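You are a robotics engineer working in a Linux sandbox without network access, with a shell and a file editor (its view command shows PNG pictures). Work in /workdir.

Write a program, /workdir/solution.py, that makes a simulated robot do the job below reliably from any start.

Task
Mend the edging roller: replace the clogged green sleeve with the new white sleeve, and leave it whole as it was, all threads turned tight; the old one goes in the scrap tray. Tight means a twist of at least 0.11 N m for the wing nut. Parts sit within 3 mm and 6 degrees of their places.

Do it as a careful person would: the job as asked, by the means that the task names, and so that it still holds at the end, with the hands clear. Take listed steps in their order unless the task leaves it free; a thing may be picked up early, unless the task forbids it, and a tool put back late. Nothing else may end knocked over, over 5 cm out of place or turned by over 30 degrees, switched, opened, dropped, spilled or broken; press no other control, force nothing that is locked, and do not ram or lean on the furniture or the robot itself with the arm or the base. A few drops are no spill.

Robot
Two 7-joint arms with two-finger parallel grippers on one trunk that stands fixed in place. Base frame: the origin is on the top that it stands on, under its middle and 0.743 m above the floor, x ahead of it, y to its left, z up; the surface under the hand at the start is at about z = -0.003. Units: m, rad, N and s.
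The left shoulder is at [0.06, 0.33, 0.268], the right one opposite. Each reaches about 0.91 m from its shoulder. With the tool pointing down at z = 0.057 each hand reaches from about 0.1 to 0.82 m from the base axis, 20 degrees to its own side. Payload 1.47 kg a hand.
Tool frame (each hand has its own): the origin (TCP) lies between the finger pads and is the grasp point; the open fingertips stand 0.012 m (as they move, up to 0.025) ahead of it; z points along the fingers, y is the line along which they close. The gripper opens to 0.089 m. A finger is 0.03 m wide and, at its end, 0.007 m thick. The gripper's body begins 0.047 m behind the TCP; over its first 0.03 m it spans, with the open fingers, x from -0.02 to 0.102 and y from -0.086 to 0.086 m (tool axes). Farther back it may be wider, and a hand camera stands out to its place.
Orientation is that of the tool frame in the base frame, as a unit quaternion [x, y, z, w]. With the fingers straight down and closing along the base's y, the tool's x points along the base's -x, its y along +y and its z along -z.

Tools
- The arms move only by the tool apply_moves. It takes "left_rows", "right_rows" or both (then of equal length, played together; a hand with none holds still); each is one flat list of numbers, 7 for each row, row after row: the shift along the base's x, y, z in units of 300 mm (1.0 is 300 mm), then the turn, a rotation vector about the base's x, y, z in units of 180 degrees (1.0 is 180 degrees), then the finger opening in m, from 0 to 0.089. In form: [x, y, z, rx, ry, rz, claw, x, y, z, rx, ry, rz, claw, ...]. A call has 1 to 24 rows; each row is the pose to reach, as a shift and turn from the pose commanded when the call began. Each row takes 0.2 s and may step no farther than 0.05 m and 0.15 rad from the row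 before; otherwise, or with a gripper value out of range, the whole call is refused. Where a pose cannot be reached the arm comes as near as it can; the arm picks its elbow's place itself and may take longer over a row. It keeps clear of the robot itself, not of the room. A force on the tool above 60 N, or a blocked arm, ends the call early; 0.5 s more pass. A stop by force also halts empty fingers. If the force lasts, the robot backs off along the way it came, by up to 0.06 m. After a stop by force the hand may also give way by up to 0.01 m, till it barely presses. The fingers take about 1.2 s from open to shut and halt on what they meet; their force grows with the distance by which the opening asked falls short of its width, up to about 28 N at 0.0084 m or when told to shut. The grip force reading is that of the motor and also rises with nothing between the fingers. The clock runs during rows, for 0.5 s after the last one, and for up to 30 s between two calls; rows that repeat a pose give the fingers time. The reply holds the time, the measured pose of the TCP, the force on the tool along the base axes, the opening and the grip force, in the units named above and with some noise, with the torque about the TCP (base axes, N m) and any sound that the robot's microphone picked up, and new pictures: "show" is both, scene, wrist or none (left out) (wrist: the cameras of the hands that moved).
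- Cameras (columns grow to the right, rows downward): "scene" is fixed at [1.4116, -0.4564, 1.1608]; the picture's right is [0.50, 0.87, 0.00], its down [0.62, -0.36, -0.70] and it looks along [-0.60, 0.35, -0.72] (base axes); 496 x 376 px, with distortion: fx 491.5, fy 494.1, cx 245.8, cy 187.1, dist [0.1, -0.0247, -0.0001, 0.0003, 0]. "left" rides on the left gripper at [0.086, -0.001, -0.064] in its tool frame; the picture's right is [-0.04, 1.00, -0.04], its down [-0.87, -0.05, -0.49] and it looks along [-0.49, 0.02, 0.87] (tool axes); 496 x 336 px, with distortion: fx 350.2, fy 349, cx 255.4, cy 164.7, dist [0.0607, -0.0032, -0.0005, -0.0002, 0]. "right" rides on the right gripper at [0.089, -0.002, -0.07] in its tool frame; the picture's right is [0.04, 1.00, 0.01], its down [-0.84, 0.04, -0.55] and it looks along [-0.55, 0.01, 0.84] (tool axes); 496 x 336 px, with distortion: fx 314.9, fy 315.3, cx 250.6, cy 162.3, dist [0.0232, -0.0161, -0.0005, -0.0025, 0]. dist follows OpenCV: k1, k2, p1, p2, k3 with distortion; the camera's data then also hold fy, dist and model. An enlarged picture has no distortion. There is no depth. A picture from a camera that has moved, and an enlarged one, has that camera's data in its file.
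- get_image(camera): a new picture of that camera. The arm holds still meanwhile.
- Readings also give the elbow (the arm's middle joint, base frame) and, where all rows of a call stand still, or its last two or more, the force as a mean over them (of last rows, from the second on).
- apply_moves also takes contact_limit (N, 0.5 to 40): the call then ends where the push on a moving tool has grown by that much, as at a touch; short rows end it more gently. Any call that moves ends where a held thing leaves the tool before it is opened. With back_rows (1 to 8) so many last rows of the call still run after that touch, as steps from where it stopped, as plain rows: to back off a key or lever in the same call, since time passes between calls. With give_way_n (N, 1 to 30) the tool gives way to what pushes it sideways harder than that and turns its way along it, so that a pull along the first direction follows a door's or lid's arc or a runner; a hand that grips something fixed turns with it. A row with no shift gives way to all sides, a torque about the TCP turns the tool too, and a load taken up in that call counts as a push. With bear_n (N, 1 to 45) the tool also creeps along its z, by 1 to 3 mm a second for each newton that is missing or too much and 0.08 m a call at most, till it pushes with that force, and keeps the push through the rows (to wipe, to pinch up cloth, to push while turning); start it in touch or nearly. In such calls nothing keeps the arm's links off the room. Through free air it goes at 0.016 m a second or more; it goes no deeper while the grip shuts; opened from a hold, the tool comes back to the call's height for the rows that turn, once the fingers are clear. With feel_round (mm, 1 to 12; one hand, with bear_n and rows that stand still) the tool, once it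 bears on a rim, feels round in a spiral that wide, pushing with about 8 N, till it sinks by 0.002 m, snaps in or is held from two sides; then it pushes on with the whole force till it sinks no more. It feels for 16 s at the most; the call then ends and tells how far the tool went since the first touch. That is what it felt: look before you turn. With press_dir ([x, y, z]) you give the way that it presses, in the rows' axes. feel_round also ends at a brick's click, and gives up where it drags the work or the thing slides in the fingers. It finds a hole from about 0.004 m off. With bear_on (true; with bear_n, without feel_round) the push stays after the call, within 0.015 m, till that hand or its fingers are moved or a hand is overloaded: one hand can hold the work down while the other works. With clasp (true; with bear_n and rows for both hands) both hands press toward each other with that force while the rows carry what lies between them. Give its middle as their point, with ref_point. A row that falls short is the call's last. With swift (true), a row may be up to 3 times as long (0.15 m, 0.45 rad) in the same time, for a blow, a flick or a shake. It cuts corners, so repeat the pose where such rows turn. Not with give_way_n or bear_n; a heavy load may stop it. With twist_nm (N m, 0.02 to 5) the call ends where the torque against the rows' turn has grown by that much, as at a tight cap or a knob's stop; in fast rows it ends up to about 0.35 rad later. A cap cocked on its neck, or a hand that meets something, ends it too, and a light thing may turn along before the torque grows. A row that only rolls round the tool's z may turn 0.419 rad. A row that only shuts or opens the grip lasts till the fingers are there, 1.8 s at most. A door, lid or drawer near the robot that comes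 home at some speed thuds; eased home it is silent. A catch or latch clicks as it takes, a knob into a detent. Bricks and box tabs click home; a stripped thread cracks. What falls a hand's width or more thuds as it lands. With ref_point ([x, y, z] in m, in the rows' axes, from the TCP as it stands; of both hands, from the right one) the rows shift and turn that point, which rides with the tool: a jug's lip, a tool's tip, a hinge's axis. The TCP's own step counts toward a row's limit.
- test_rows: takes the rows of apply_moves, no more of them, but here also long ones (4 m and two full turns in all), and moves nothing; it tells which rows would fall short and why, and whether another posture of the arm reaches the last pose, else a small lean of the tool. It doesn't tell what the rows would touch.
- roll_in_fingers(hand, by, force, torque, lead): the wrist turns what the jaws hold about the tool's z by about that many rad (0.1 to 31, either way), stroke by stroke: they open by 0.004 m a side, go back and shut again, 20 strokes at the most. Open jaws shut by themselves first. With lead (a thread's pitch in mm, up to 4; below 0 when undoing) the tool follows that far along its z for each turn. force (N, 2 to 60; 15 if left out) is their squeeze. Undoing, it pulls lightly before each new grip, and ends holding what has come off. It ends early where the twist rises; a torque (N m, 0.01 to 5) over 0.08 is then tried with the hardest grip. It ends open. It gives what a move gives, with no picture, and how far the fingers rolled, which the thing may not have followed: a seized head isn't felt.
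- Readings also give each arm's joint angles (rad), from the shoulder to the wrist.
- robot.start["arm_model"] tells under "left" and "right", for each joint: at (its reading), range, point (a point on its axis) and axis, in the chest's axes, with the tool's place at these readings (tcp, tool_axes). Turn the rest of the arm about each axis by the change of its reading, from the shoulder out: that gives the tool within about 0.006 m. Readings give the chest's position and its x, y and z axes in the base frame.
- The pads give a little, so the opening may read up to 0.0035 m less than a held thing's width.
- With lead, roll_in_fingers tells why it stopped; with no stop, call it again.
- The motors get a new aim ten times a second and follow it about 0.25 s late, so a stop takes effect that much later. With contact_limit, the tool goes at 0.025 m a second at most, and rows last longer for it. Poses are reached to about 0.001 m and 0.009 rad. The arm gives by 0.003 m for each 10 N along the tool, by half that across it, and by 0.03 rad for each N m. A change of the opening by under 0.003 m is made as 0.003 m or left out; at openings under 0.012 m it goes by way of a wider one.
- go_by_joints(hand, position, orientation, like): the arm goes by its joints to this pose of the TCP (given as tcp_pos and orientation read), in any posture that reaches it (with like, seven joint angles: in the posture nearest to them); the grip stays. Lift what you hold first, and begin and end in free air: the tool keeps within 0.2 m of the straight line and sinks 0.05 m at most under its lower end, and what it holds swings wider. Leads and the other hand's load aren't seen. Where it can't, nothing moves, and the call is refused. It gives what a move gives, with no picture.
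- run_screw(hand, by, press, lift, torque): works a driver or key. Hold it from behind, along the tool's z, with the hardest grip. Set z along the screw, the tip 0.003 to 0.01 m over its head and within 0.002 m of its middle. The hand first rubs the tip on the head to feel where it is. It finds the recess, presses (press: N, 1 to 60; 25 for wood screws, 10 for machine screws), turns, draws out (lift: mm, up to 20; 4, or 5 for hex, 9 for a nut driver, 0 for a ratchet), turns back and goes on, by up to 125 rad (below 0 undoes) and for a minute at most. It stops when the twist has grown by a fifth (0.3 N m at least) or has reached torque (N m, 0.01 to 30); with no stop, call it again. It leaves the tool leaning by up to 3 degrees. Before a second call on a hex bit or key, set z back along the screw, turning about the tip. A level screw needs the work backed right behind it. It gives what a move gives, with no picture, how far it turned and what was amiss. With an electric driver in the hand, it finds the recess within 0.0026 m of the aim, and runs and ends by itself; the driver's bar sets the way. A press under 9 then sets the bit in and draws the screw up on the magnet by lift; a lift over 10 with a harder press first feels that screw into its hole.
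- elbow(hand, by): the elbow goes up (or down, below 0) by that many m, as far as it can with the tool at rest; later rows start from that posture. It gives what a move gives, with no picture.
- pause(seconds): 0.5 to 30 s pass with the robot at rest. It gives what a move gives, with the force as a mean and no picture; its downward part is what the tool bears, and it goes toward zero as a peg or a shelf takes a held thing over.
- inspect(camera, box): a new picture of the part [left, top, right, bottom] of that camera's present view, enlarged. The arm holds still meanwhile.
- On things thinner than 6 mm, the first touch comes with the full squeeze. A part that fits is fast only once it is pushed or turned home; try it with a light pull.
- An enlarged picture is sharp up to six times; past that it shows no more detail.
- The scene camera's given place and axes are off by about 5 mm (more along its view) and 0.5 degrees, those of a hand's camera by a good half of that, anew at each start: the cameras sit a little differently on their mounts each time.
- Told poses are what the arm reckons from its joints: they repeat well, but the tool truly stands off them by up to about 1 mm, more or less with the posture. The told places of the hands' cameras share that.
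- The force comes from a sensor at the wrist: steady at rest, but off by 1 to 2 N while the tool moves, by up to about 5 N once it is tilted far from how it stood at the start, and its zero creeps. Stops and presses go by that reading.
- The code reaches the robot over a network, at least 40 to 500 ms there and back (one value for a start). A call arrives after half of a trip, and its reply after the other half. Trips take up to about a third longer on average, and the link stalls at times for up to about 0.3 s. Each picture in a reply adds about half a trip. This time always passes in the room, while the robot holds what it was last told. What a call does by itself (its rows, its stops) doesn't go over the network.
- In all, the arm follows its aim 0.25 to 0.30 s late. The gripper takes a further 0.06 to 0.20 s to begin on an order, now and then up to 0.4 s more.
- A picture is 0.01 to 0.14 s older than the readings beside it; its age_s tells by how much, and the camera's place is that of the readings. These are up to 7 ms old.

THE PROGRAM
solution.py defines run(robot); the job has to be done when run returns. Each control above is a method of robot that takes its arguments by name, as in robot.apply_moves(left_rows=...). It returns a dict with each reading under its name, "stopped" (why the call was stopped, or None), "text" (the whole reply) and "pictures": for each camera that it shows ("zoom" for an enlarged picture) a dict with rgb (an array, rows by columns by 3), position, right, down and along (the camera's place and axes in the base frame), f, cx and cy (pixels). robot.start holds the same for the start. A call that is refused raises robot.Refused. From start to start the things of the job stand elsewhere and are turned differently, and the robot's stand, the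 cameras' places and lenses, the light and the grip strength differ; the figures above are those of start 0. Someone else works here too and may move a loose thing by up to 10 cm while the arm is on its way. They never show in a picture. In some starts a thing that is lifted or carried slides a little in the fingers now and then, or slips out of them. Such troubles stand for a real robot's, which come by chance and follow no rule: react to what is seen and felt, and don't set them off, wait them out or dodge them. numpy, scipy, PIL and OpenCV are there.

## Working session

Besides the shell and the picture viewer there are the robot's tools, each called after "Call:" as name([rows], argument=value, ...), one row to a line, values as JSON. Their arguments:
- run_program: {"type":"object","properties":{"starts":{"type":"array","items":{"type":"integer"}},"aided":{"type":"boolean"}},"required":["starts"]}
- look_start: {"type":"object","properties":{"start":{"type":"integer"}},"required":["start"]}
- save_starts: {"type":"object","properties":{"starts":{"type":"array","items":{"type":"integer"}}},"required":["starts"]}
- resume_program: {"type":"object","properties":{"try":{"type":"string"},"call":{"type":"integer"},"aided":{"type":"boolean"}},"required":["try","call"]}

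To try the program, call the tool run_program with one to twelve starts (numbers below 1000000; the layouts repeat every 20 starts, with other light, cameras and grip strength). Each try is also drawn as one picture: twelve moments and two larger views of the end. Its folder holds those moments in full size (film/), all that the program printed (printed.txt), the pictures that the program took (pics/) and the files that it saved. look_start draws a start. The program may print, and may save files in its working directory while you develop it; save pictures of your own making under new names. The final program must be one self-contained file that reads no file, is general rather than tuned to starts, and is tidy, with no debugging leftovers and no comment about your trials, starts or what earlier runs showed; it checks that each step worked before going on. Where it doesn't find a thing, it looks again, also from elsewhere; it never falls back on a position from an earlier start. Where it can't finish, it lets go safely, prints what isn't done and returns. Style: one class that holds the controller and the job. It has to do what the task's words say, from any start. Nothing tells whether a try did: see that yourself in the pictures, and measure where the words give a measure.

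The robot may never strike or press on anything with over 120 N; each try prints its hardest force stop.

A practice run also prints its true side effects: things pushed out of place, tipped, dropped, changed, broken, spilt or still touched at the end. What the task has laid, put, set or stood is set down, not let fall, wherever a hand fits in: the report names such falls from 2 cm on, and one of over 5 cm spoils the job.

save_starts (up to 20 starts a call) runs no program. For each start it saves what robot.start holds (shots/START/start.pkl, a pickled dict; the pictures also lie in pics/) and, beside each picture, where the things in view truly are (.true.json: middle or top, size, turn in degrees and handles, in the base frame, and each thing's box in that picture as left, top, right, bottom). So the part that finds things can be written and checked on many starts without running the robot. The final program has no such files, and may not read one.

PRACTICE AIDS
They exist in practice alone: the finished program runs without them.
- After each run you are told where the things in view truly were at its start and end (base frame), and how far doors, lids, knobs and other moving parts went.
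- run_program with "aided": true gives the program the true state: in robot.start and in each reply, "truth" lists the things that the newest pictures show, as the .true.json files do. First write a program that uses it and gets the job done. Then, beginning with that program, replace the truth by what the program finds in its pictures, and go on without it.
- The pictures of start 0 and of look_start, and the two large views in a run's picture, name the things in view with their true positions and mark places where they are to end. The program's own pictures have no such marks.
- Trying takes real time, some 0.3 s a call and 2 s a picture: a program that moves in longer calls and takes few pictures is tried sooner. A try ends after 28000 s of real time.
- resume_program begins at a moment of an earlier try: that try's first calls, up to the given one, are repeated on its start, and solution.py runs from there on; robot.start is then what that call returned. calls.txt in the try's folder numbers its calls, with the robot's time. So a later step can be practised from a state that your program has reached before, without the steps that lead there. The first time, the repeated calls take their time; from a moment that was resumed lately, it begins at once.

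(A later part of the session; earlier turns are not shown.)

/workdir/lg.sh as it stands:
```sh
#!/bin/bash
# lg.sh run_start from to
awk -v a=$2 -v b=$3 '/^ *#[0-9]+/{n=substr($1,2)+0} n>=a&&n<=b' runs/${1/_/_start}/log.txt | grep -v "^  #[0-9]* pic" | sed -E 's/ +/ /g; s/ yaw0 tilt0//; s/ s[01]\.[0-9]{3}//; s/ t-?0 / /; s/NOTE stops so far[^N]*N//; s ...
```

```bash
cd /workdir && ./lg.sh 030_189 0 145 260
```

```text
 #1 805s L [ 322.4 -130.9 303.6] az-105 F [ 0. -0.2 -0.4] Tz 0.01 gap 13.5 
 TRUE nut [ 324. -127. 272.] yaw -25.0 tilt 87
 TRUE spacer [508. -42. 167.] yaw -46.0 tilt 0
 TRUE guard [508. -41. 154.] yaw -57.0 tilt 0
 TRUE new sleeve [508. -41. 42.] yaw -30.0 tilt 0
 TRUE old sleeve [829. -79. 8.] yaw -17.0 tilt 0
 TRUE frame [610. -47. 4.] yaw -4.0 tilt 0
> free_left_hand ()
> lift_clear (left)
> park (left)
 = free_spot (left nut) -> ([ 451.2 -137.5 3.9] -1.778) 
 #2 807s L [ 452.1 -137.6 249.2] az-102 F [ 0. -0.3 -0.3] Tz 0.0 gap 13.5 
 TRUE nut [ 453. -134. 218.] yaw -22.0 tilt 87
> set_down (left [ 451.2 -137.5 3.9])
 #3 809s L [ 450.8 -138.2 61.5] az-102 F [ 0.3 0. -0.5] Tz 0.02 gap 13.2 
 TRUE nut [ 452. -134. 30.] yaw -22.0 tilt 87
 TRUE tray [842. -62. 4.] yaw -4.0 tilt 0
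 #4 813s L [ 451.1 -137.7 34.5] az-102 F [ 0.2 -0.5 -0.2] Tz 0.01 gap 13.2 
 TRUE nut [ 452. -134. 3.] yaw -22.0 tilt 87
 #5 814s L [ 451. -138.1 32.5] az-102 F [-0.2 -0.3 0.3] Tz 0.01 gap 13.2 STOP
 TRUE nut [ 452. -134. 1.] yaw -22.0 tilt 87
 #6 816s L [ 451. -138.1 32.5] az-102 F [ 0.1 -0.2 0. ] Tz 0.0 gap 33.3 
 TRUE nut [ 461. -104. 4.] yaw 10.0 tilt 0
 #7 817s L [ 450.4 -137.5 72.3] az-102 F [ 0.2 -0.1 -0.7] Tz 0.0 gap 33.3 
 #8 819s L [ 450.6 -137.9 152.9] az-102 F [ 0.1 -0.2 -0.4] Tz 0.0 gap 33.3 
 #9 824s L [349.6 269.6 350. ] az-11 F [-0.3 -0.4 -0.5] Tz 0.01 gap 33.3 
> put_on (nut)
> check_stack ()
 #10 828s L [507.9 -42.1 248.5] az50 F [-0.1 -0.8 -0.2] Tz 0.02 gap 70.5 
 #12 831s L [507.6 -41.9 248.6] az-130 F [ 0. -0.7 -0.5] Tz 0.02 gap 70.5 
> swing (left [508.1 -41.3 298.7] -2.263 0 (-0.01 0.541 0.944 1.48 -0.442 1.344))
 #13 832s L [508.7 -40.8 298.5] az-129 F [ 0. -0.3 -0.4] Tz 0.01 gap 70.5 J [ 0. 0.5 0.9 1.3 -0.4 1.5 -1.3]
> swing (left [508.1 -41.3 298.7] -2.263 0 None)
 #14 834s L [508.7 -41.3 299.5] az-129 F [-0.1 -0.3 -0.6] Tz 0.01 gap 70.5 J [ 0.7 0.4 0. 1.3 -0. 1.4 -1.6]
 #15 836s L [508.2 -41.4 248.7] az-129 F [ 0.2 -0.4 -0.5] Tz 0.01 gap 70.5 
 refine spacer at[508.2 -41.1 3.6] q0.73 0.61
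> start_nut ()
 #17 839s L [508.2 -41.4 248.7] az-129 F [ 0. -0.3 -0.3] Tz 0.02 gap 0.0 
 #18 841s L [508.4 -41.5 231. ] az-129 F [ 0.4 -0.5 -0.4] Tz 0.0 gap 0.0 
 #19 844s L [508.1 -41.4 212.8] az-129 F [ 0. -0.2 0.5] Tz 0.02 gap 0.0 STOP
 #20 845s L [507.9 -41.1 224.4] az-129 F [-0.1 -0.5 -0.3] Tz 0.01 gap 0.0 
 = touch_down (0.1887) -> 0.1885 
> bring (nut 0.7047)
> pick_up (nut)
> take_loose (nut (0 -0.2618))
> find (nut)
 #21 847s L [ 451. -137.7 248.6] az-140 F [-0.1 -0.4 -0.2] Tz 0.01 gap 88.7 
 = sight (nut [ 451.2 -137.5 9.8]x270 0.012 1 left) -> None 0.1
> search (nut [ 451.2 -137.5 3.9])
 #23 852s L [450.9 -50.5 348.7] az-180 F [ 0.2 -0.2 -0.2] Tz 0.02 gap 88.7 
 = sight (nut [ 451.2 -137.5 9.8]x270 0.04 0.7 left) -> at[ 461.5 -103.3 3.9] yaw11 tilt0 q0.74 sc0.45 0.37
 = sight (nut [ 461.5 -103.3 9.8]x45) -> at[ 461.6 -103.3 3.9] yaw11 tilt0 q0.70 sc0.50 0.4
> is_other_sleeve (nut at[ 461.6 -103.3 3.9] yaw11 tilt0 q0.70 sc0.50)
 #26 859s L [ 461. -103.5 248.1] az-137 F [-0.1 0. -0.3] Tz 0.01 gap 88.7 
 = sight (nut [ 460.5 -104.2 12.8]x45) -> at[ 460.6 -104.1 7. ] yaw11 tilt0 q0.69 sc0.49 0.42
 #29 863s L [ 460.3 -104. 248.4] az43 F [ 0. -0.3 -0.1] Tz 0.01 gap 88.7 
 = sight (nut [ 460. -105.1 3.6]x45) -> at[ 460.1 -105.2 -2.3] yaw10 tilt0 q0.67 sc0.48 0.36
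 = examine (nut at[ 461.6 -103.3 3.9] yaw11 tilt0 q0.70 sc0.50) -> at[ 461.3 -103.8 4.9] yaw11 tilt0 q0.58 s1.027 
> is_other_sleeve (nut at[ 461.3 -103.8 4.9] yaw11 tilt0 q0.58)
 = best_grasp (nut at[ 461.3 -103.8 3.9] yaw11 tilt0 q0.58 (0 -0.2618)) -> (-2.26 -0.2618 0.036) 
 #32 867s L [ 457.1 -108.8 248.8] az-130 F [ 0.2 -0.1 -0.6] Tz 0.01 gap 36.0 
 #33 870s L [ 456.7 -108.8 94.8] az-130 t-15 F [ 0.4 -0.2 0.3] Tz 0.04 gap 36.0 
 = sight (nut [ 461.3 -103.8 9.8]x1 0.012 0.7) -> at[ 461.3 -104. 3.9] yaw11 tilt0 q0.87 sc0.58 0.59
 #35 871s L [ 457.4 -109. 75.1] az-130 t-15 F [ 0.4 0. -0.1] Tz 0.03 gap 36.0 
 #36 873s L [ 457.1 -109. 44.4] az-130 t-15 F [-0.2 -0.3 0.1] Tz 0.02 gap 36.0 
 TRUE hub [508. -41. 38.] yaw -4.0 tilt 0
 = sight (nut [ 461.3 -104. 9.8]x1 0.04 0.7) -> at[ 460.9 -104.4 3.9] yaw11 tilt0 q0.88 sc0.45 0.43
 #38 876s L [ 456.5 -111.5 45.6] az-130 t-15 F [ 0.4 -3.3 0.2] Tz 0.0 gap 3.5 
 TRUE nut [ 460. -108. 3.] yaw 48.0 tilt 3
 TRUE spacer [508. -39. 167.] yaw -48.0 tilt 0
 TRUE guard [508. -39. 154.] yaw -57.0 tilt 0
 TRUE new sleeve [508. -39. 42.] yaw -30.0 tilt 0
 TRUE hub [509. -39. 38.] yaw -5.0 tilt 0
> park (left)
 = free_spot (left nut) -> ([ 441.4 -136.6 3.9] -2.332) 
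 #39 879s L [ 441.6 -137.1 254.2] az-133 t-15 F [ 0.2 0. -0.2] Tz 0.03 gap 3.2 
 TRUE nut [ 445. -133. 212.] yaw 46.0 tilt 3
 TRUE spacer [508. -36. 167.] yaw -48.0 tilt 0
 TRUE guard [508. -36. 154.] yaw -58.0 tilt 0
 TRUE new sleeve [508. -36. 42.] yaw -31.0 tilt 0
 TRUE hub [509. -36. 38.] yaw -6.0 tilt 0
 TRUE frame [611. -44. 4.] yaw -5.0 tilt 0
> set_down (left [ 441.4 -136.6 3.9])
 #40 881s L [ 435.6 -143.4 85.9] az-134 t-15 F [0.6 0. 0. ] Tz 0.04 gap 3.2 
 TRUE nut [ 439. -139. 43.] yaw 46.0 tilt 3
 #41 884s L [ 435.5 -143.1 59.4] az-133 t-15 F [ 0.7 0.1 -0.1] Tz 0.03 gap 3.2 
 TRUE nut [ 439. -139. 17.] yaw 46.0 tilt 3
 #42 887s L [ 435.3 -143.3 45.5] az-133 t-15 F [0.6 0.2 0.5] Tz 0.03 gap 3.2 STOP
 TRUE nut [ 439. -139. 3.] yaw 47.0 tilt 2
 #43 888s L [ 435.2 -143.2 45.5] az-133 t-15 F [0.6 0.3 0. ] Tz 0.04 gap 22.7 
 TRUE nut [ 438. -139. 4.] yaw 48.0 tilt 0
 #44 890s L [ 435.1 -142.7 85.9] az-133 t-15 F [ 0.2 0. -0.2] Tz 0.04 gap 22.7 
> take_loose (nut (0))
> find (nut)
 #45 892s L [ 441.6 -137.1 248.9] az-141 F [-0.1 -0.3 -0.2] Tz 0.01 gap 88.7 
 = sight (nut [ 441.4 -136.6 9.8]x270 0.012 1 left) -> at[ 438.6 -138.8 3.9] yaw48 tilt0 q0.69 sc0.45 0.45
 = best_grasp (nut at[ 438.6 -138.8 3.9] yaw48 tilt0 q0.69 sc0.45 (0)) -> (-2.312 0 0.02718) 
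 #47 896s L [ 438.2 -138.7 248.9] az-132 F [ 0.1 -0.2 -0.3] Tz 0.0 gap 27.2 
 #48 899s L [ 438.3 -139. 92.3] az-132 F [ 0.3 -0.3 -0.1] Tz 0.01 gap 27.2 
 = sight (nut [ 438.6 -138.8 9.8]x1 0.012 0.7) -> at[ 438.3 -139.3 3.9] yaw48 tilt0 q0.75 sc0.45 0.46
 #50 900s L [ 438. -139.1 72.4] az-132 F [0. 0.2 0. ] Tz 0.01 gap 27.2 
 #51 902s L [ 437.9 -139.2 41.9] az-132 F [ 0.1 -0.2 -0.1] Tz 0.01 gap 27.2 
 = sight (nut [ 438.3 -139.3 9.8]x1 0.04 0.7) -> at[ 438.1 -139.3 3.9] yaw48 tilt0 q0.88 sc0.52 0.53
 #53 905s L [ 437.9 -139.2 42.1] az-132 F [ 0.1 -0.1 -0.1] Tz 0.01 gap 3.2 
 #54 909s L [508. -41.5 251. ] az40 F [-0.1 -0.1 -0.5] Tz 0.01 gap 3.2 
 TRUE nut [508. -41. 213.] yaw -140.0 tilt 1
 #55 910s L [508.1 -41.4 242. ] az40 F [ 0. -0.2 0.1] Tz 0.02 gap 3.2 
 TRUE nut [508. -41. 204.] yaw -140.0 tilt 1
 #56 913s L [508.6 -42. 226.6] az40 F [-0.4 -0.4 1. ] Tz 0.02 gap 3.2 STOP
 TRUE nut [508. -42. 188.] yaw -140.0 tilt 1
> note_slide ()
 slide nut believed 188.4 seen 188.2 true 188.0 score 0.33
 #58 915s L [508.4 -42. 226.5] az40 F [-0.3 -0.3 0.3] Tz 0.01 gap 3.2 STOP
> note_slide ()
 slide nut believed 188.1 seen 187.9 true 188.0 score 0.34
> feel_for_hole (3)
 #60 922s L [509.3 -45.8 214. ] az40 F [-0.1 -0.3 0.7] Tz 0.01 gap 3.2 STOP NOTE the left tool went since the first touch: [0.0002, -0.0038, -0.0126] : it sank and bears again, or is held from two sides
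 TRUE nut [509. -46. 176.] yaw -140.0 tilt 1
 #61 923s L [509.3 -46. 214. ] az40 F [ 0.2 -0.2 0.2] Tz 0.01 gap 3.2 
 #62 925s L [509.4 -46.1 214. ] az40 F [ 0.2 -0.6 -0.4] Tz 0.02 gap 22.7 
 TRUE nut [513. -54. 156.] yaw -66.0 tilt 60
 #63 926s L [509.2 -45.8 238.9] az40 F [-0.1 -0.3 -0.3] Tz 0.01 gap 22.7 NOTE heard: thud
 TRUE nut [513. -95. 8.] yaw -140.0 tilt 146
> tighten_nut ()
> grip_nut ()
> check_stack ()
 #64 928s L [508.2 -41.3 248.5] az50 F [ 0.1 -0.3 -0.2] Tz 0.01 gap 70.0 
 TRUE nut [ 540. -111. 4.] yaw 180.0 tilt 0
 #66 931s L [508.5 -41.8 248.6] az-130 F [-0.3 -0.3 -0.1] Tz 0.02 gap 70.0 
 refine spacer at[508.6 -35.6 3.6] q0.68 0.54
> mark_lost (nut [508.6 -35.6 3.9])
FAIL #67 read_nut the wing nut is not on the axle
> free_left_hand ()
 #68 937s L [350.2 269.8 349.6] az-12 F [ 0.1 -0.5 -0.1] Tz 0.02 gap 70.0 
> find_lost ()
> find_on_axle (nut)
 #69 940s L [508.7 -35.9 247.7] az-12 F [-0.1 -0.3 -0.5] Tz 0.02 gap 88.7 
> swing (left [508.6 -35.6 298.3] -0.204 0 (0.22 0.417 0.583 1.51 -0.23 1.285))
 #70 941s L [509.1 -35.4 298.5] az-12 F [-0.1 0. -0.3] Tz 0.0 gap 88.7 J [ 0.3 0.4 0.5 1.4 -0.2 1.4 0.6]
> swing (left [508.6 -35.6 298.3] -0.204 0 None)
 #71 943s L [508.3 -35.8 298.7] az-12 F [-0.3 -0.2 -0.1] Tz 0.02 gap 88.7 J [ 0.7 0.4 0. 1.4 -0. 1.4 0.5]
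 #72 944s L [508.8 -35.8 248.9] az-12 F [ 0. -0.1 0. ] Tz 0.01 gap 88.7 
 = sight (nut [508.6 -35.6 183.3]x180 0.016 0.8) -> None 0.17
> search (nut [508.6 -35.6 3.9])
 #74 949s L [500.1 -36.1 348.5] az-175 F [ 0.2 -0.5 -0.2] Tz 0.02 gap 88.7 
 = sight (nut [508.6 -35.6 9.8]x270 0.04 0.7 left) -> None 0.2
 = sight (nut [588.6 -35.6 9.8]x270 0.04 0.7 left) -> at[564.4 -13.4 11.1] yaw12 tilt90 q0.41 sc0.19 0.25
 = sight (nut [565.7 -19.2 11.1]x90) -> None 0.26
 = sight (nut [ 508.6 -115.6 9.8]x270 0.04 0.7 left) -> at[ 540.9 -110.4 3.9] yaw-0 tilt0 q0.78 sc0.50 0.48
 = sight (nut [ 540.9 -110.4 9.8]x45) -> at[ 540.9 -110.4 3.9] yaw-0 tilt0 q0.75 sc0.55 0.53
> is_other_sleeve (nut at[ 540.9 -110.4 3.9] yaw-0 tilt0 q0.75 sc0.55)
 #80 966s L [ 541.2 -110.6 248.4] az-132 F [ 0.2 -0.4 -0.3] Tz 0.01 gap 88.7 
 = sight (nut [ 539.5 -111.8 15.8]x45) -> at[ 539.3 -111.8 10. ] yaw-0 tilt0 q0.68 sc0.47 0.45
 #83 970s L [ 539.3 -111.8 249.3] az48 F [ 0.3 -0.4 -0.1] Tz 0.01 gap 88.7 
 = sight (nut [ 540.3 -110.9 9.6]x45) -> at[ 540.3 -111. 3.8] yaw-0 tilt0 q0.75 sc0.57 0.53
 = examine (nut at[ 540.9 -110.4 3.9] yaw-0 tilt0 q0.75 sc0.55) -> at[ 540.3 -110.8 4.7] yaw-0 tilt0 q0.70 s1.027 
> is_other_sleeve (nut at[ 540.3 -110.8 4.7] yaw-0 tilt0 q0.70)
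> put_on (nut)
> check_stack ()
 #86 973s L [508. -35.2 249.1] az51 F [ 0. -0.5 -0.3] Tz 0.01 gap 70.0 
 #88 976s L [508.5 -35.3 249.3] az-129 F [ 0. -0.4 -0.5] Tz 0.01 gap 70.0 
 refine spacer at[508.5 -35.4 3.8] q0.63 0.54
> start_nut ()
 #90 980s L [508.5 -35.4 249.3] az-129 F [ 0. -0.4 -0.4] Tz 0.01 gap 0.0 
 #91 981s L [508.7 -35.4 231.3] az-129 F [ 0.3 -0.5 -0.1] Tz 0.01 gap 0.0 
 #92 985s L [508.9 -35.6 212.7] az-129 F [-0.2 -0.4 0.6] Tz 0.01 gap 0.0 STOP
 #93 986s L [508.4 -34.9 224.6] az-129 F [ 0. -0.6 -0.5] Tz 0.01 gap 0.0 
 = touch_down (0.1887) -> 0.1884 
> bring (nut 0.7126)
> pick_up (nut)
> take_loose (nut (0 -0.2618))
> find (nut)
 #94 988s L [ 540.8 -110.8 248.8] az-133 F [ 0.4 -0.6 -0.4] Tz 0.01 gap 88.7 
 = sight (nut [ 540.3 -110.8 9.8]x270 0.012 1 left) -> at[ 540.7 -110.6 3.9] yaw-0 tilt0 q0.73 sc0.47 0.46
 = best_grasp (nut at[ 540.7 -110.6 3.9] yaw-0 tilt0 q0.73 sc0.47 (0 -0.2618)) -> (-0.7041 -0.2618 0.036) 
 #96 992s L [ 541.4 -110.7 247.9] az-40 F [ 0.5 -0.3 -0.7] Tz 0.0 gap 35.5 
 #97 994s L [ 541.2 -110.9 248. ] az-40 t-6 F [ 0.2 -0.7 -0.4] Tz 0.0 gap 35.5 NOTE left hand out of reach, approached as far as the arm can: row 2 (row 2: the arm is stretched; short by 0.001 m and 0.157 rad)
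FAIL #97 take_loose the left hand cannot reach its place
> free_left_hand ()
 #98 998s L [350.1 270.3 349.9] az-12 F [ 0. -0.6 -0.2] Tz 0.01 gap 35.5 
> put_on (nut)
> check_stack ()
 #99 1001s L [508.9 -35.2 249.1] az51 F [-0.1 -0.7 -0.4] Tz 0.01 gap 69.5 
 #101 1004s L [508.1 -35.6 248.6] az-129 F [ 0.3 -0.6 -0.5] Tz 0.01 gap 69.5 
 refine spacer at[508.5 -35.6 3.6] q0.68 0.56
> start_nut ()
 #103 1008s L [508.4 -35.2 249.1] az-129 F [ 0.2 -0.7 -0.5] Tz 0.01 gap 0.0 
 #104 1009s L [508.3 -35.4 231.2] az-129 F [ 0.2 -0.6 -0.3] Tz 0.01 gap 0.0 
 #105 1013s L [508.2 -35.4 212.6] az-129 F [-0.2 -0.4 0.4] Tz 0.0 gap 0.0 STOP
 #106 1014s L [508. -35.2 224.3] az-129 F [ 0.1 -0.6 -0.6] Tz 0.0 gap 0.0 
 = touch_down (0.1887) -> 0.1883 
> bring (nut 0.7123)
> pick_up (nut)
> take_loose (nut (0 -0.2618))
> find (nut)
 #107 1016s L [ 540.8 -110.5 249.5] az-132 F [-0.1 -0.6 -0.2] Tz 0.0 gap 70.7 
 = sight (nut [ 540.7 -110.6 9.8]x270 0.012 1 left) -> at[ 540.2 -110.6 3.9] yaw-0 tilt0 q0.74 sc0.48 0.5
 = best_grasp (nut at[ 540.2 -110.6 3.9] yaw-0 tilt0 q0.74 sc0.48 (0 -0.2618)) -> (-0.7037 -0.2618 0.036) 
 #109 1020s L [ 541.4 -111. 247.6] az-40 F [ 0.1 -0.7 -0.6] Tz 0.01 gap 36.5 
 #110 1021s L [ 541.1 -111.2 247.8] az-40 t-6 F [-0.3 -0.7 -0.4] Tz -0.01 gap 36.5 NOTE left hand out of reach, approached as far as the arm can: row 2 (row 2: the arm is stretched; short by 0.001 m and 0.157 rad)
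FAIL #110 take_loose the left hand cannot reach its place
> free_left_hand ()
 #111 1026s L [349.6 270.9 350.1] az-12 F [ 0.2 -1. -0.4] Tz 0.01 gap 36.5 
> put_on (nut)
> check_stack ()
 #112 1029s L [508.3 -35.5 249. ] az51 F [ 0.3 -0.7 -0.1] Tz 0.01 gap 70.5 
 #114 1032s L [507.9 -35.1 249.6] az-129 F [ 0.1 -0.7 -0.2] Tz 0.0 gap 70.5 
 refine spacer at[508.5 -35.6 3.7] q0.71 0.56
> start_nut ()
 #116 1036s L [508. -35.1 249.5] az-129 F [ 0.2 -0.6 -0.3] Tz 0.0 gap 0.0 
 #117 1037s L [508.6 -35. 231.3] az-129 F [ 0.1 -0.3 -0.2] Tz 0.01 gap 0.0 
 #118 1041s L [508.4 -35.2 212.8] az-129 F [-0.2 -0.2 0.6] Tz 0.01 gap 0.0 STOP
 #119 1042s L [508.2 -35.1 224.5] az-129 F [-0.1 -0.5 -0.4] Tz 0.0 gap 0.0 
 = touch_down (0.1887) -> 0.1885 
> bring (nut 0.7124)
> pick_up (nut)
> take_loose (nut (0 -0.2618))
> find (nut)
 #120 1044s L [ 540.2 -110.3 248.7] az-133 F [ 0. -0.5 -0.3] Tz 0.01 gap 88.7 
 = sight (nut [ 540.2 -110.6 9.8]x270 0.012 1 left) -> at[ 540.7 -110.4 3.9] yaw-0 tilt0 q0.76 sc0.48 0.44
 = best_grasp (nut at[ 540.7 -110.4 3.9] yaw-0 tilt0 q0.76 sc0.48 (0 -0.2618)) -> (-0.7031 -0.2618 0.036) 
 #122 1048s L [ 541.4 -110.6 248.9] az-40 F [ 0.3 -0.6 -0.3] Tz 0.0 gap 36.0 
 #123 1049s L [ 540.6 -110.3 248.1] az-40 t-7 F [-0.4 -0.5 -0.5] Tz 0.0 gap 36.0 NOTE left hand out of reach, approached as far as the arm can: row 2 (row 2: the arm is stretched; short by 0.001 m and 0.157 rad)
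FAIL #123 take_loose the left hand cannot reach its place
> free_left_hand ()
 #124 1054s L [350.6 270.2 350.3] az-12 F [ 0.2 -0.5 -0.1] Tz 0.0 gap 36.0 
> put_on (nut)
> check_stack ()
 #125 1057s L [509.5 -35.8 249.3] az51 F [-0.3 -0.8 -0.3] Tz 0.0 gap 70.0 
 #127 1060s L [508.6 -35.5 249.3] az-129 F [ 0.1 -0.5 0. ] Tz 0.0 gap 70.0 
> swing (left [508.5 -35.6 298.7] -2.255 0 (0.248 0.405 0.548 1.513 -0.216 1.281))
 #128 1062s L [508.7 -35.3 298. ] az-129 F [ 0.2 -0.5 -0.2] Tz 0.0 gap 70.0 J [ 0.3 0.4 0.6 1.4 -0.2 1.4 -1.4]
> swing (left [508.5 -35.6 298.7] -2.255 0 None)
 #129 1063s L [508.5 -35.9 298.6] az-129 F [-0.2 -0.8 -0.5] Tz 0.0 gap 70.0 J [ 0.7 0.4 0. 1.4 -0. 1.4 -1.6]
 #130 1064s L [508.7 -35.6 248.8] az-129 F [ 0. -0.4 -0.6] Tz 0.0 gap 70.0 
 refine spacer at[508.5 -35.6 3.8] q0.68 0.58
> start_nut ()
 #132 1068s L [508.8 -35.7 249. ] az-129 F [ 0. -0.4 -0.3] Tz 0.0 gap 0.0 
 #133 1069s L [508.8 -35.4 231.3] az-129 F [ 0.3 -0.3 -0.5] Tz 0.01 gap 0.0 
 #134 1073s L [508.5 -35.8 212.5] az-129 F [-0.2 -0.5 0.4] Tz 0.01 gap 0.0 STOP
 #135 1074s L [508.1 -35.6 224.6] az-129 F [ 0.3 -0.5 -0.4] Tz 0.0 gap 0.0 
 = touch_down (0.1887) -> 0.1882 
> bring (nut 0.7123)
> pick_up (nut)
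> take_loose (nut (0 -0.2618))
> find (nut)
 #136 1076s L [ 540.7 -110.9 248.7] az-133 F [ 0.3 -1. -0.5] Tz 0.0 gap 88.7 
 = sight (nut [ 540.7 -110.4 9.8]x270 0.012 1 left) -> at[ 540.4 -110.8 3.9] yaw-0 tilt0 q0.73 sc0.47 0.45
 = best_grasp (nut at[ 540.4 -110.8 3.9] yaw-0 tilt0 q0.73 sc0.47 (0 -0.2618)) -> (-0.7035 -0.2618 0.036) 
 #138 1080s L [ 541.4 -111.5 248.5] az-40 F [-0.2 -0.6 -0.5] Tz 0.0 gap 36.0 
 #139 1082s L [ 541. -111.4 249.1] az-40 t-6 F [-0.2 -0.5 -0.3] Tz -0.01 gap 36.0 NOTE left hand out of reach, approached as far as the arm can: row 2 (row 2: the arm is stretched; short by 0.001 m and 0.157 rad)
FAIL #139 take_loose the left hand cannot reach its place
> clear_hands ()
> free_left_hand ()
 #140 1086s L [350. 270.6 349.4] az-11 F [-0.1 -0.6 -0.3] Tz 0.0 gap 36.0 
```

```bash
cd /workdir && wc dev/job.py dev/vision.py && cat dev/e10.py && sed -n 1,420p dev/job.py
```

```text
 1005  5949 52435 dev/job.py
  345  2569 17906 dev/vision.py
 1350  8518 70341 total
def _test(job):
    job.scrapped=True; job.tray=job.loose.pop('old sleeve'); job.loose={}
    job.aim[LEFT][5]=0; job.held[LEFT]='nut'; job.grip_width[LEFT]=0.037; job.hold[LEFT]=np.array([0,0,0.0173])
    try: job.travel(LEFT,np.array([.3223,-.130,.3039]),-1.8326); print('no shift'); job.grip_width[LEFT]=0.05; job.check_grip(LEFT)
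    except RuntimeError: pass
    job.free_left_hand(); job.run()


def tool_axes(azimuth, tilt=0.0):
    """The tool's axes with its camera toward azimuth; tilt swings the fingers that way from straight down."""
    return turned(UP * azimuth) @ np.diag([1.0, -1.0, -1.0]) @ turned([0, tilt, 0])


def nearest(angle, to, period=2 * np.pi):
    """The angle, changed by whole periods to lie as near as can be to another."""
    return (angle - to + period / 2) % period + to - period / 2


def bearing_of(vector):
    return np.arctan2(vector[1], vector[0])


def with_height(point, z):
    return np.array([point[0], point[1], z])


def hand_balls(position, azimuth, tilt, opening):
    """Balls (x, y, z, radius) that fill out the hand in this pose."""
    balls = [(0.085, 0, -0.075, 0.03), (0.045, 0, -0.09, 0.035), *((0, 0, -z, 0.055) for z in (0.13, 0.2, 0.27))]
    for side in (-1, 1):
        balls += [(0, side * 0.035, -0.09, 0.045), (0, side * (opening / 2 + 0.02), -0.03, 0.024)]
        balls += [(x, side * (opening / 2 + 0.004), 0.015, 0.008) for x in (-0.009, 0.009)]
    balls = np.array(balls)
    return np.column_stack([position + balls[:, :3] @ tool_axes(azimuth, tilt).T, balls[:, 3]])


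def within_reach(hand, position):
    """The nearest place to this one from which the hand, fingers down, can still rise a little."""
    outward = with_height(position - SHOULDER[hand], 0)
    reach = np.sqrt(ARM_LENGTH ** 2 - (position[2] + 0.05 + HAND_LENGTH - SHOULDER[hand][2]) ** 2)
    return position - unit(outward) * max(np.linalg.norm(outward) - reach, 0)


def reaching_tilt(place):
    """The tilt that the right hand needs to reach a place; more would make the arm singular over the roller."""
    distance = np.linalg.norm((place - SHOULDER[RIGHT])[:2])
    return np.arcsin(np.clip((distance + 0.015 - ARM_LENGTH) / HAND_LENGTH, 0.45, 0.7))


def require(condition, complaint):
    if not condition:
        raise RuntimeError(complaint)


class RollerRepair:
    """The robot's controller and the job. A step that fails raises RuntimeError and is tried again."""

    def __init__(self, robot):
        self.robot = robot
        self.reading = robot.start
        self.aim, self.aim_axes, self.lens = {}, {}, {}
        self.rows = []
        self.lens_error = {LEFT: np.zeros(6), RIGHT: np.zeros(6)}
        for hand in (LEFT, RIGHT):
            self.adopt_measured_pose(hand, WIDE_OPEN)
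            position, axes = self.measured(hand)
            view = make_view(robot.start["pictures"][hand])
            self.lens[hand] = dict(view, eye=(view["eye"] - position) @ axes, axes=axes.T @ view["axes"])
        self.held = {LEFT: None, RIGHT: None}
        self.hold = {}                      # the foot of the held part in each hand's frame
        self.grip_width = {}
        self.scale = 1.0
        self.axle = np.zeros(3)             # where the axle's line meets the board
        self.handle = None                  # bearing of the roller's handle
        self.tray = None
        self.vantages = cycle(VANTAGES)
        self.stack = {}                     # the height of each part on the axle, from the bottom up
        self.loose = {}                     # the spot on which each loose part rests
        self.lost = None                    # a part that has to be looked for
        self.unloaded = robot.start         # the readings from just before the nut was gripped
        self.calibrated = self.scrapped = self.tight = self.finished = False

    # Moving

    def call(self, control, **arguments):
        reply = getattr(self.robot, control)(**arguments)
        if "left_tcp_pos" in reply:
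            self.reading = reply
        return reply

    def measured(self, hand):
        return (np.array(self.reading[hand + "_tcp_pos"]),
                Rotation.from_quat(self.reading[hand + "_orientation"]).as_matrix())

    def gap(self, hand):
        return self.reading[hand + "_finger_gap"]

    def force(self, hand):
        return np.array(self.reading[hand + "_ft_force"])

    @staticmethod
    def neutral(hand, position):
        """The azimuth at which the wrist is in the middle of its range."""
        return bearing_of(position - SHOULDER[hand])

    def adopt_measured_pose(self, hand, opening):
        position, axes = self.measured(hand)
        azimuth = nearest(bearing_of(axes[:, 1]) + np.pi / 2, self.neutral(hand, position))
        self.aim[hand] = np.r_[position, azimuth, np.arctan2(axes[2, 0], -axes[2, 2]), opening]
        self.aim_axes[hand] = axes

    def plan(self, hand, to=None, by=0.0, azimuth=None, tilt=None, opening=None, step=0.04, turn_step=0.4):
        """Add a straight leg to the next move. A row is x, y, z, azimuth, tilt and opening."""
        if not self.rows and not np.allclose(self.aim_axes[hand], tool_axes(*self.aim[hand][3:5])):
            self.rows = [self.aim[hand]]
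        start = self.rows[-1] if self.rows else self.aim[hand]
        end = np.r_[(start[:3] if to is None else to) + by,
                    [old if new is None else new for old, new in zip(start[3:], (azimuth, tilt, opening))]]
        end[5] = np.clip(end[5], 0, WIDE_OPEN)
        shift, turn = np.linalg.norm((end - start)[:3]), np.linalg.norm((end - start)[3:5])
        if shift > 2 * MM or max(abs(start[4]), abs(end[4])) > 0.005:
            turn_step = min(turn_step, 0.14)
        count = int(np.ceil(max(shift / step, turn / turn_step, 1)))
        self.rows += list(np.linspace(np.r_[start[:5], end[5]], end, count + 1)[1:])

    def move(self, hand, feel=None, **leg):
        """Play the planned legs and this one. Tells whether a stop that was asked for in feel ended it."""
        self.plan(hand, **leg)
        rows, self.rows = self.rows, []
        for batch in np.array_split(rows, (len(rows) + 23) // 24):
            start, end = self.aim[hand], batch[-1]
            numbers = [np.r_[(row[:3] - start[:3]) / 0.3,
                             Rotation.from_matrix(tool_axes(*row[3:5]) @ self.aim_axes[hand].T).as_rotvec() / np.pi,
                             row[5]] for row in batch]
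            reply = self.call("apply_moves", **{hand + "_rows": np.ravel(numbers).tolist()}, **(feel or {}))
            stopped, position = reply["stopped"], self.measured(hand)[0]
            self.aim[hand], self.aim_axes[hand] = end.copy(), tool_axes(*end[3:5])
            if stopped and "row's line" in stopped:
                way = unit((end - start)[:3])
                self.aim[hand][:3] = start[:3] + way * ((position - start[:3]) @ way)
            elif stopped or "out of reach" in reply["text"]:
                self.adopt_measured_pose(hand, end[5])
            self.check_grip(hand)
            if stopped:
                require(feel, f"the {hand} hand was stopped on its way")
                return True
            require(feel or np.linalg.norm(position - end[:3]) < 0.015, f"the {hand} hand cannot reach its place")
        return False

    def creep(self, hand, to, limit=5.0, step=5 * MM):
        """Go slowly toward a place, and tell whether a touch ended it."""
        return self.move(hand, {"contact_limit": limit}, to=to, step=step)

    def travel(self, hand, position, azimuth=None, opening=None):
        """Go above a place, high enough to pass over everything; an empty hand points its fingers down."""
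        hanging = MOST_SLIDE[hand] + 4 * MM - self.to_foot(hand)[2] if self.held[hand] else 0.0
        high = with_height(position, max(self.level(AXLE_TIP) + max(0.06, hanging), position[2]))
        high = high if self.held[hand] else within_reach(hand, high)
        if self.aim[hand][2] < high[2] - 0.02:
            self.plan(hand, to=within_reach(hand, with_height(self.aim[hand], high[2])))
        middle = self.neutral(hand, position)
        limits = middle - ROLL_RANGE, middle + ROLL_RANGE
        self.plan(hand, to=high, tilt=None if self.held[hand] else 0.0, azimuth=np.clip(self.aim[hand][3], *limits),
                  opening=opening)
        self.plan(hand, azimuth=None if azimuth is None else np.clip(nearest(azimuth, middle), *limits))
        self.move(hand)
        reached, axes = self.measured(hand)
        self.aim[hand][:3] = np.clip(high, reached - BACKLASH, reached + BACKLASH)
        if not np.allclose(axes, self.aim_axes[hand], atol=0.015):
            self.aim_axes[hand] = axes
        self.untwist(hand)

    def swing(self, hand, position, azimuth, tilt, like=None):
        """Go to a pose by the joints, if there is a way; the posture is the one given, or all in one plane."""
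        joints = self.reading[hand + "_joint angles"]
        middle, side = self.neutral(hand, position), 1 if hand == LEFT else -1
        plain = [-side * middle, 0.0, 0.0, joints[3], 0.0, joints[5], side * (azimuth - middle)]
        with suppress(self.robot.Refused):
            reply = self.call("go_by_joints", hand=hand, position=position.tolist(), like=like or plain,
                              orientation=Rotation.from_matrix(tool_axes(azimuth, tilt)).as_quat().tolist())
            self.aim[hand][:5], self.aim_axes[hand] = [*position, azimuth, tilt], tool_axes(azimuth, tilt)
            arrived = not reply["stopped"] and np.linalg.norm(self.measured(hand)[0] - position) < 0.015
            if not arrived:
                self.adopt_measured_pose(hand, self.aim[hand][5])
            self.check_grip(hand)
            require(arrived, f"the {hand} hand was stopped on its way")

    def untwist(self, hand):
        """If the upper arm has drifted round, turn it back, lest the shoulder reach its stop."""
        joints = self.reading[hand + "_joint angles"]
        if abs(joints[2]) > 0.45:
            aim = self.aim[hand].copy()
            for like in (joints, None):
                self.swing(hand, aim[:3] + UP * 0.05, *aim[3:5], like)
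            self.move(hand, to=aim[:3])

    def width(self, name):
        return GRIP[name][1] * self.scale * MM

    def close_on(self, hand, name, grip=GRIP):
        self.grip_width[hand] = grip[name][1] * self.scale * MM
        self.move(hand, opening=0.0)
        require(self.grips(hand), f"the fingers missed the {name}")

    def grips(self, hand):
        return abs(self.gap(hand) - self.grip_width[hand]) < min(4 * MM, 0.6 * self.grip_width[hand])

    def take(self, hand, name, foot, grip=GRIP):
        """Grip a part whose foot is at this place; from now on it rides with the hand."""
        self.close_on(hand, name, grip)
        self.held[hand] = name
        self.hold[hand] = (foot - self.measured(hand)[0]) @ self.aim_axes[hand] * [1, 0, 1]
        self.loose.pop(name, None)
        self.stack.pop(name, None)

    def to_foot(self, hand):
        """The way from the TCP to the foot of the part that the hand holds."""
        return self.aim_axes[hand] @ self.hold[hand]

    def check_grip(self, hand):
        """Fail if the held part has left the fingers, or has shifted in them and needs to be set down."""
        name = self.held[hand]
        if not name or self.grips(hand):
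            return
        if self.gap(hand) > 1.5 * MM and not self.reading["stopped"]:
            self.grip_width[hand] = self.gap(hand)
            raise RuntimeError(f"the {name} has shifted in the fingers")
        self.held[hand] = None
        self.mark_lost(name, self.aim[hand])
        raise RuntimeError(f"the {name} slipped out of the fingers")

    def mark_lost(self, name, place):
        self.lost = name
        self.stack.pop(name, None)
        self.loose[name] = with_height(place, self.level(0))

    def release(self, hand):
        self.held[hand] = None
        self.move(hand, opening=self.gap(hand) + 0.02)

    def withdraw(self, hand):
        """Open the hand, draw it back along its fingers and take it to its place of rest."""
        if np.linalg.norm(self.aim[hand][:3] - REST[hand]) < 0.01:
            return
        if self.aim[hand][5] == 0:
            self.release(hand)
        if self.aim[hand][2] < self.level(AXLE_TIP) + 0.05:
            self.move(hand, by=-self.aim_axes[hand][:, 2] * 0.08, step=0.02)
        elif hand == LEFT:
            with suppress(RuntimeError):
                self.untwist(hand)
        if hand == RIGHT and abs(self.aim[hand][4]) > 0.4:
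            self.move(hand, to=REST[hand], tilt=0.0)
        self.rest(hand)

    def rest(self, hand):
        """Take the hand aside, with its camera out of the other arm's way."""
        self.travel(hand, REST[hand], self.neutral(hand, REST[hand]))

    # Knowing the place

    def level(self, height):
        """The z of a height above the board that is given in the roller's proportions."""
        return self.axle[2] + height * self.scale * MM

    def on_axle(self, height):
        return with_height(self.axle, self.level(height))

    def length(self, name):
        return PROFILE[name][-1][0] * self.scale * MM

    def middle(self, name, pose):
        return pose["origin"] + pose["axes"][:, 2] * self.length(name) / 2

    def grip_height(self, name):
        """How far the TCP is above the foot of a part that the fingers hold from above."""
        return GRIP[name][0] * self.scale * MM + fingertip(self.width(name))

    def clearance(self, balls, ignored=None):
        """The least distance between the balls and the things on the board."""
        along, across = heading(self.handle), heading(self.handle + np.pi / 2)
        posts = [(self.axle + (along * u + across * v + UP * top) * self.scale * MM, radius)
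                 for u, v, radius, top in FRAME[ignored == "axle":]]
        posts += [(spot + UP * (self.length(name) + 9 * MM), RADIUS[name])
                  for name, spot in self.loose.items() if name != ignored]
        return min(np.min(np.maximum(np.linalg.norm(balls[:, :2] - top[:2], axis=1) - radius * self.scale * MM,
                                     balls[:, 2] - top[2]) - balls[:, 3]) for top, radius in posts)

    def roomiest(self, position, azimuths, opening, ignored=None, tilts=(0.0,)):
        """The first azimuth at which the hand has ample room, or else the best; and that room."""
        hands = [np.vstack([hand_balls(position, azimuth, tilt, opening) for tilt in tilts]) for azimuth in azimuths]
        rooms = [min(self.clearance(balls, ignored), AMPLE) for balls in hands]
        return azimuths[np.argmax(rooms)], max(rooms)

    def azimuths(self, hand, position):
        """The azimuths that the wrist allows at a place, the nearest to the present one first."""
        allowed = self.neutral(hand, position) + np.linspace(-ROLL_RANGE, ROLL_RANGE, 29)
        return sorted(allowed, key=lambda azimuth: abs(azimuth - self.aim[hand][3]))

    def azimuths_along(self, direction, position):
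        """The azimuths that the left wrist allows at a place for closing the fingers across a direction."""
        return [azimuth for azimuth in bearing_of(direction) + np.arange(-2, 3) * np.pi
                if abs(azimuth - self.neutral(LEFT, position)) < ROLL_RANGE]

    def free_spot(self, hand, name, tipped=0.0):
        """A place on the board with room for a part and the hand, and the hand's azimuth there.

        A hand that is to be tipped over comes from the left, so that its arm stays away from the roller.
        """
        tilts = [-0.4 * tipped, 0.0, tipped] if tipped else [self.aim[hand][4]]
        choices = []
        for across, along in product((-0.1, 0.1, -0.035, 0.035), np.arange(-0.03, -0.25, -0.01)):
            spot = self.axle + heading(self.handle) * along + heading(self.handle + np.pi / 2) * across
            if spot[0] > (0.24 if tipped else 0.17):
                grasp, opening = spot + UP * self.grip_height(name), self.width(name) + 0.02
                azimuths = np.array([-105, -120]) * DEG if tipped else self.azimuths(hand, spot)[::2]
                azimuth, room = self.roomiest(grasp, azimuths, opening, tilts=tilts)
                own = self.clearance(np.array([[*spot, RADIUS[name] * self.scale * MM]]))
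                choices.append((min(room, own), spot, azimuth))
        return max(choices, key=lambda choice: choice[0])[1:]

    # Seeing

    def look(self, hand, target, half_width):
        """An enlarged picture of the target from this hand's camera."""
        position, axes = self.measured(hand)
        lens, local = self.lens[hand], (target - position) @ axes
        size = np.array(lens["rgb"].shape[1::-1])
        share = lens["focal"][0] * half_width / np.linalg.norm(local - lens["eye"]) / size[0]
        half = size * np.clip(share, 1 / 12, 1 / 2)
        middle = np.clip(project(lens, local), half, size - half)
        reply = self.call("inspect", camera=hand, box=np.r_[middle - half, middle + half].astype(int).tolist())
        return dict(make_view(reply["pictures"]["zoom"], self.lens_error[hand]), hand=(position, axes, self.gap(hand)))

    def stack_model(self):
        return {name: foot for name, foot in self.stack.items() if name != "nut"}

    def find_roller(self, model, scales):
        """Find the roller's rough place and size by its stack and its handle, from one vantage after another."""
        model = dict(list(model.items())[-4:])
        for vantage in islice(self.vantages, len(VANTAGES)):
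            self.travel(LEFT, vantage, np.pi, WIDE_OPEN)
            ahead = with_height(vantage + heading(0.0) * 0.13, self.level(0))
            view = self.look(LEFT, ahead, 1.0)
            stacks = [(*scan(view, model, tile, 0.04, UPRIGHT, scale), scale)
                      for tile, scale in product(ahead + grid(LEVEL, [0.32] * 2, 0.08), scales)]
            rollers = [(score, *find_handle(view, axle, scale), axle, scale)
                       for score, axle, scale in sorted(stacks, key=lambda found: -found[0])[:20]]
            score, redness, handle, axle, scale = max(rollers, key=lambda found: found[0] * found[1])
            if score > 0.2 and redness > 0.4:
                self.axle, self.scale, self.handle = axle, scale, handle
                return
        raise RuntimeError("the roller is nowhere to be seen")

    def circle_axle(self, count):
        """Pictures of the top of the stack, taken from all round."""
        name, foot = list(self.stack.items())[-1]
        top = self.on_axle(min(foot + PROFILE[name][-1][0], 165))
        azimuths = self.neutral(LEFT, self.axle) + (np.arange(count) - (count - 1) / 2) * 2 * np.pi / count
        views = []
        for azimuth in azimuths[::1 if self.aim[LEFT][3] < azimuths.mean() else -1]:
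            self.travel(LEFT, self.axle, azimuth, 0.07)
            views.append(self.look(LEFT, top, 0.065))
        return views

    def fit_camera(self, around, others, scales):
        """Fit the roller's place and the left camera's error to views from all round, and others.

        The camera's error turns with the hand, so the axle is in the middle of where the views show it.
        """
        model = self.stack_model()
        _, places, scale = max(((*zip(*(scan(view, model, self.axle, 0.025, UPRIGHT, scale) for view in around)), scale)
                                for scale in scales), key=lambda found: sum(found[0]))
        fit = {"origin": np.mean(places, 0), "scale": scale}
        shifts = [(fit["origin"] - place) @ view["axes"] for place, view in zip(places, around)]
        error = np.r_[np.mean(shifts, 0), np.zeros(3)]
        for views in (around, around + others):
            fit = refine([corrected(view, error) for view in views], model, fit["origin"], UPRIGHT, fit["scale"],
                         freedom(LEVEL * 5 * MM, scale=np.std(scales), camera=True))
            error += fit["error"]
        require(fit["quality"] > 0.35, "the roller does not look as it should")
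        self.axle, self.scale = fit["origin"], fit["scale"]
        return error

    def read_nut(self, views):
        """The pose of the wing nut on the axle."""
        seat, shifts = self.on_axle(SEAT["nut"] + 4), grid(np.eye(3), [MM, MM, 7 * MM], 0.5 * MM)
        yaws = np.arange(0, 180, 4) * DEG
        scores = np.array([np.mean([match(view, {"nut": 0}, seat, turned(UP * yaw), self.scale, shifts, 1.5)
                                    for view in views], 0) for yaw in yaws])
        i, j = np.unravel_index(scores.argmax(), scores.shape)
        if scores[i, j] < 0.8 * LEAST_SCORE["nut"]:
            self.mark_lost("nut", self.axle)
            raise RuntimeError("the wing nut is not on the axle")
        return refine(views, {"nut": 0}, seat + shifts[j], turned(UP * yaws[i]), self.scale,
                      freedom(np.eye(3) * MM, [UP * 0.1]))

    def align_with_wings(self, nut, opening):
        """Bring the left hand above the axle, with a finger on either side of the nut's wings."""
        azimuth = nearest(bearing_of(nut["axes"][:, 0]), self.neutral(LEFT, self.axle), np.pi)
        self.travel(LEFT, self.axle, azimuth, opening)

    def touch_down(self, expected):
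        """The height at which the left fingertips meet something, near the expected one."""
        reach = fingertip(self.gap(LEFT))
        touching = with_height(self.aim[LEFT], expected + reach)
        require(not self.creep(LEFT, touching + UP * 0.018), "something is in the way")
        require(self.creep(LEFT, touching - UP * 0.02, 3.0, 1.7 * MM), "nothing was felt")
        height = self.measured(LEFT)[0][2] - reach
        self.move(LEFT, by=UP * 0.012)
        return height

    def measure_roller(self):
        """Measure the roller's place by sight, its size by touch, and with them the left camera's error."""
        self.lens_error[LEFT] = np.zeros(6)
        self.stack = {name: foot for name, foot in SEAT.items() if name != "new sleeve"}
        self.loose, self.lost = {}, None
        self.untwist(LEFT)
        self.rest(RIGHT)
        self.find_roller(self.stack_model(), SCALES)
        self.travel(LEFT, self.on_axle(AXLE_TIP) + UP * 0.16)
        others = [self.look(LEFT, self.on_axle(GUARD_DISC), 0.08)]
        around = self.circle_axle(3)
        error = self.fit_camera(around, [], SCALES)
        nut = self.read_nut([corrected(view, error) for view in around])
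        self.align_with_wings(nut, 0.038)
```

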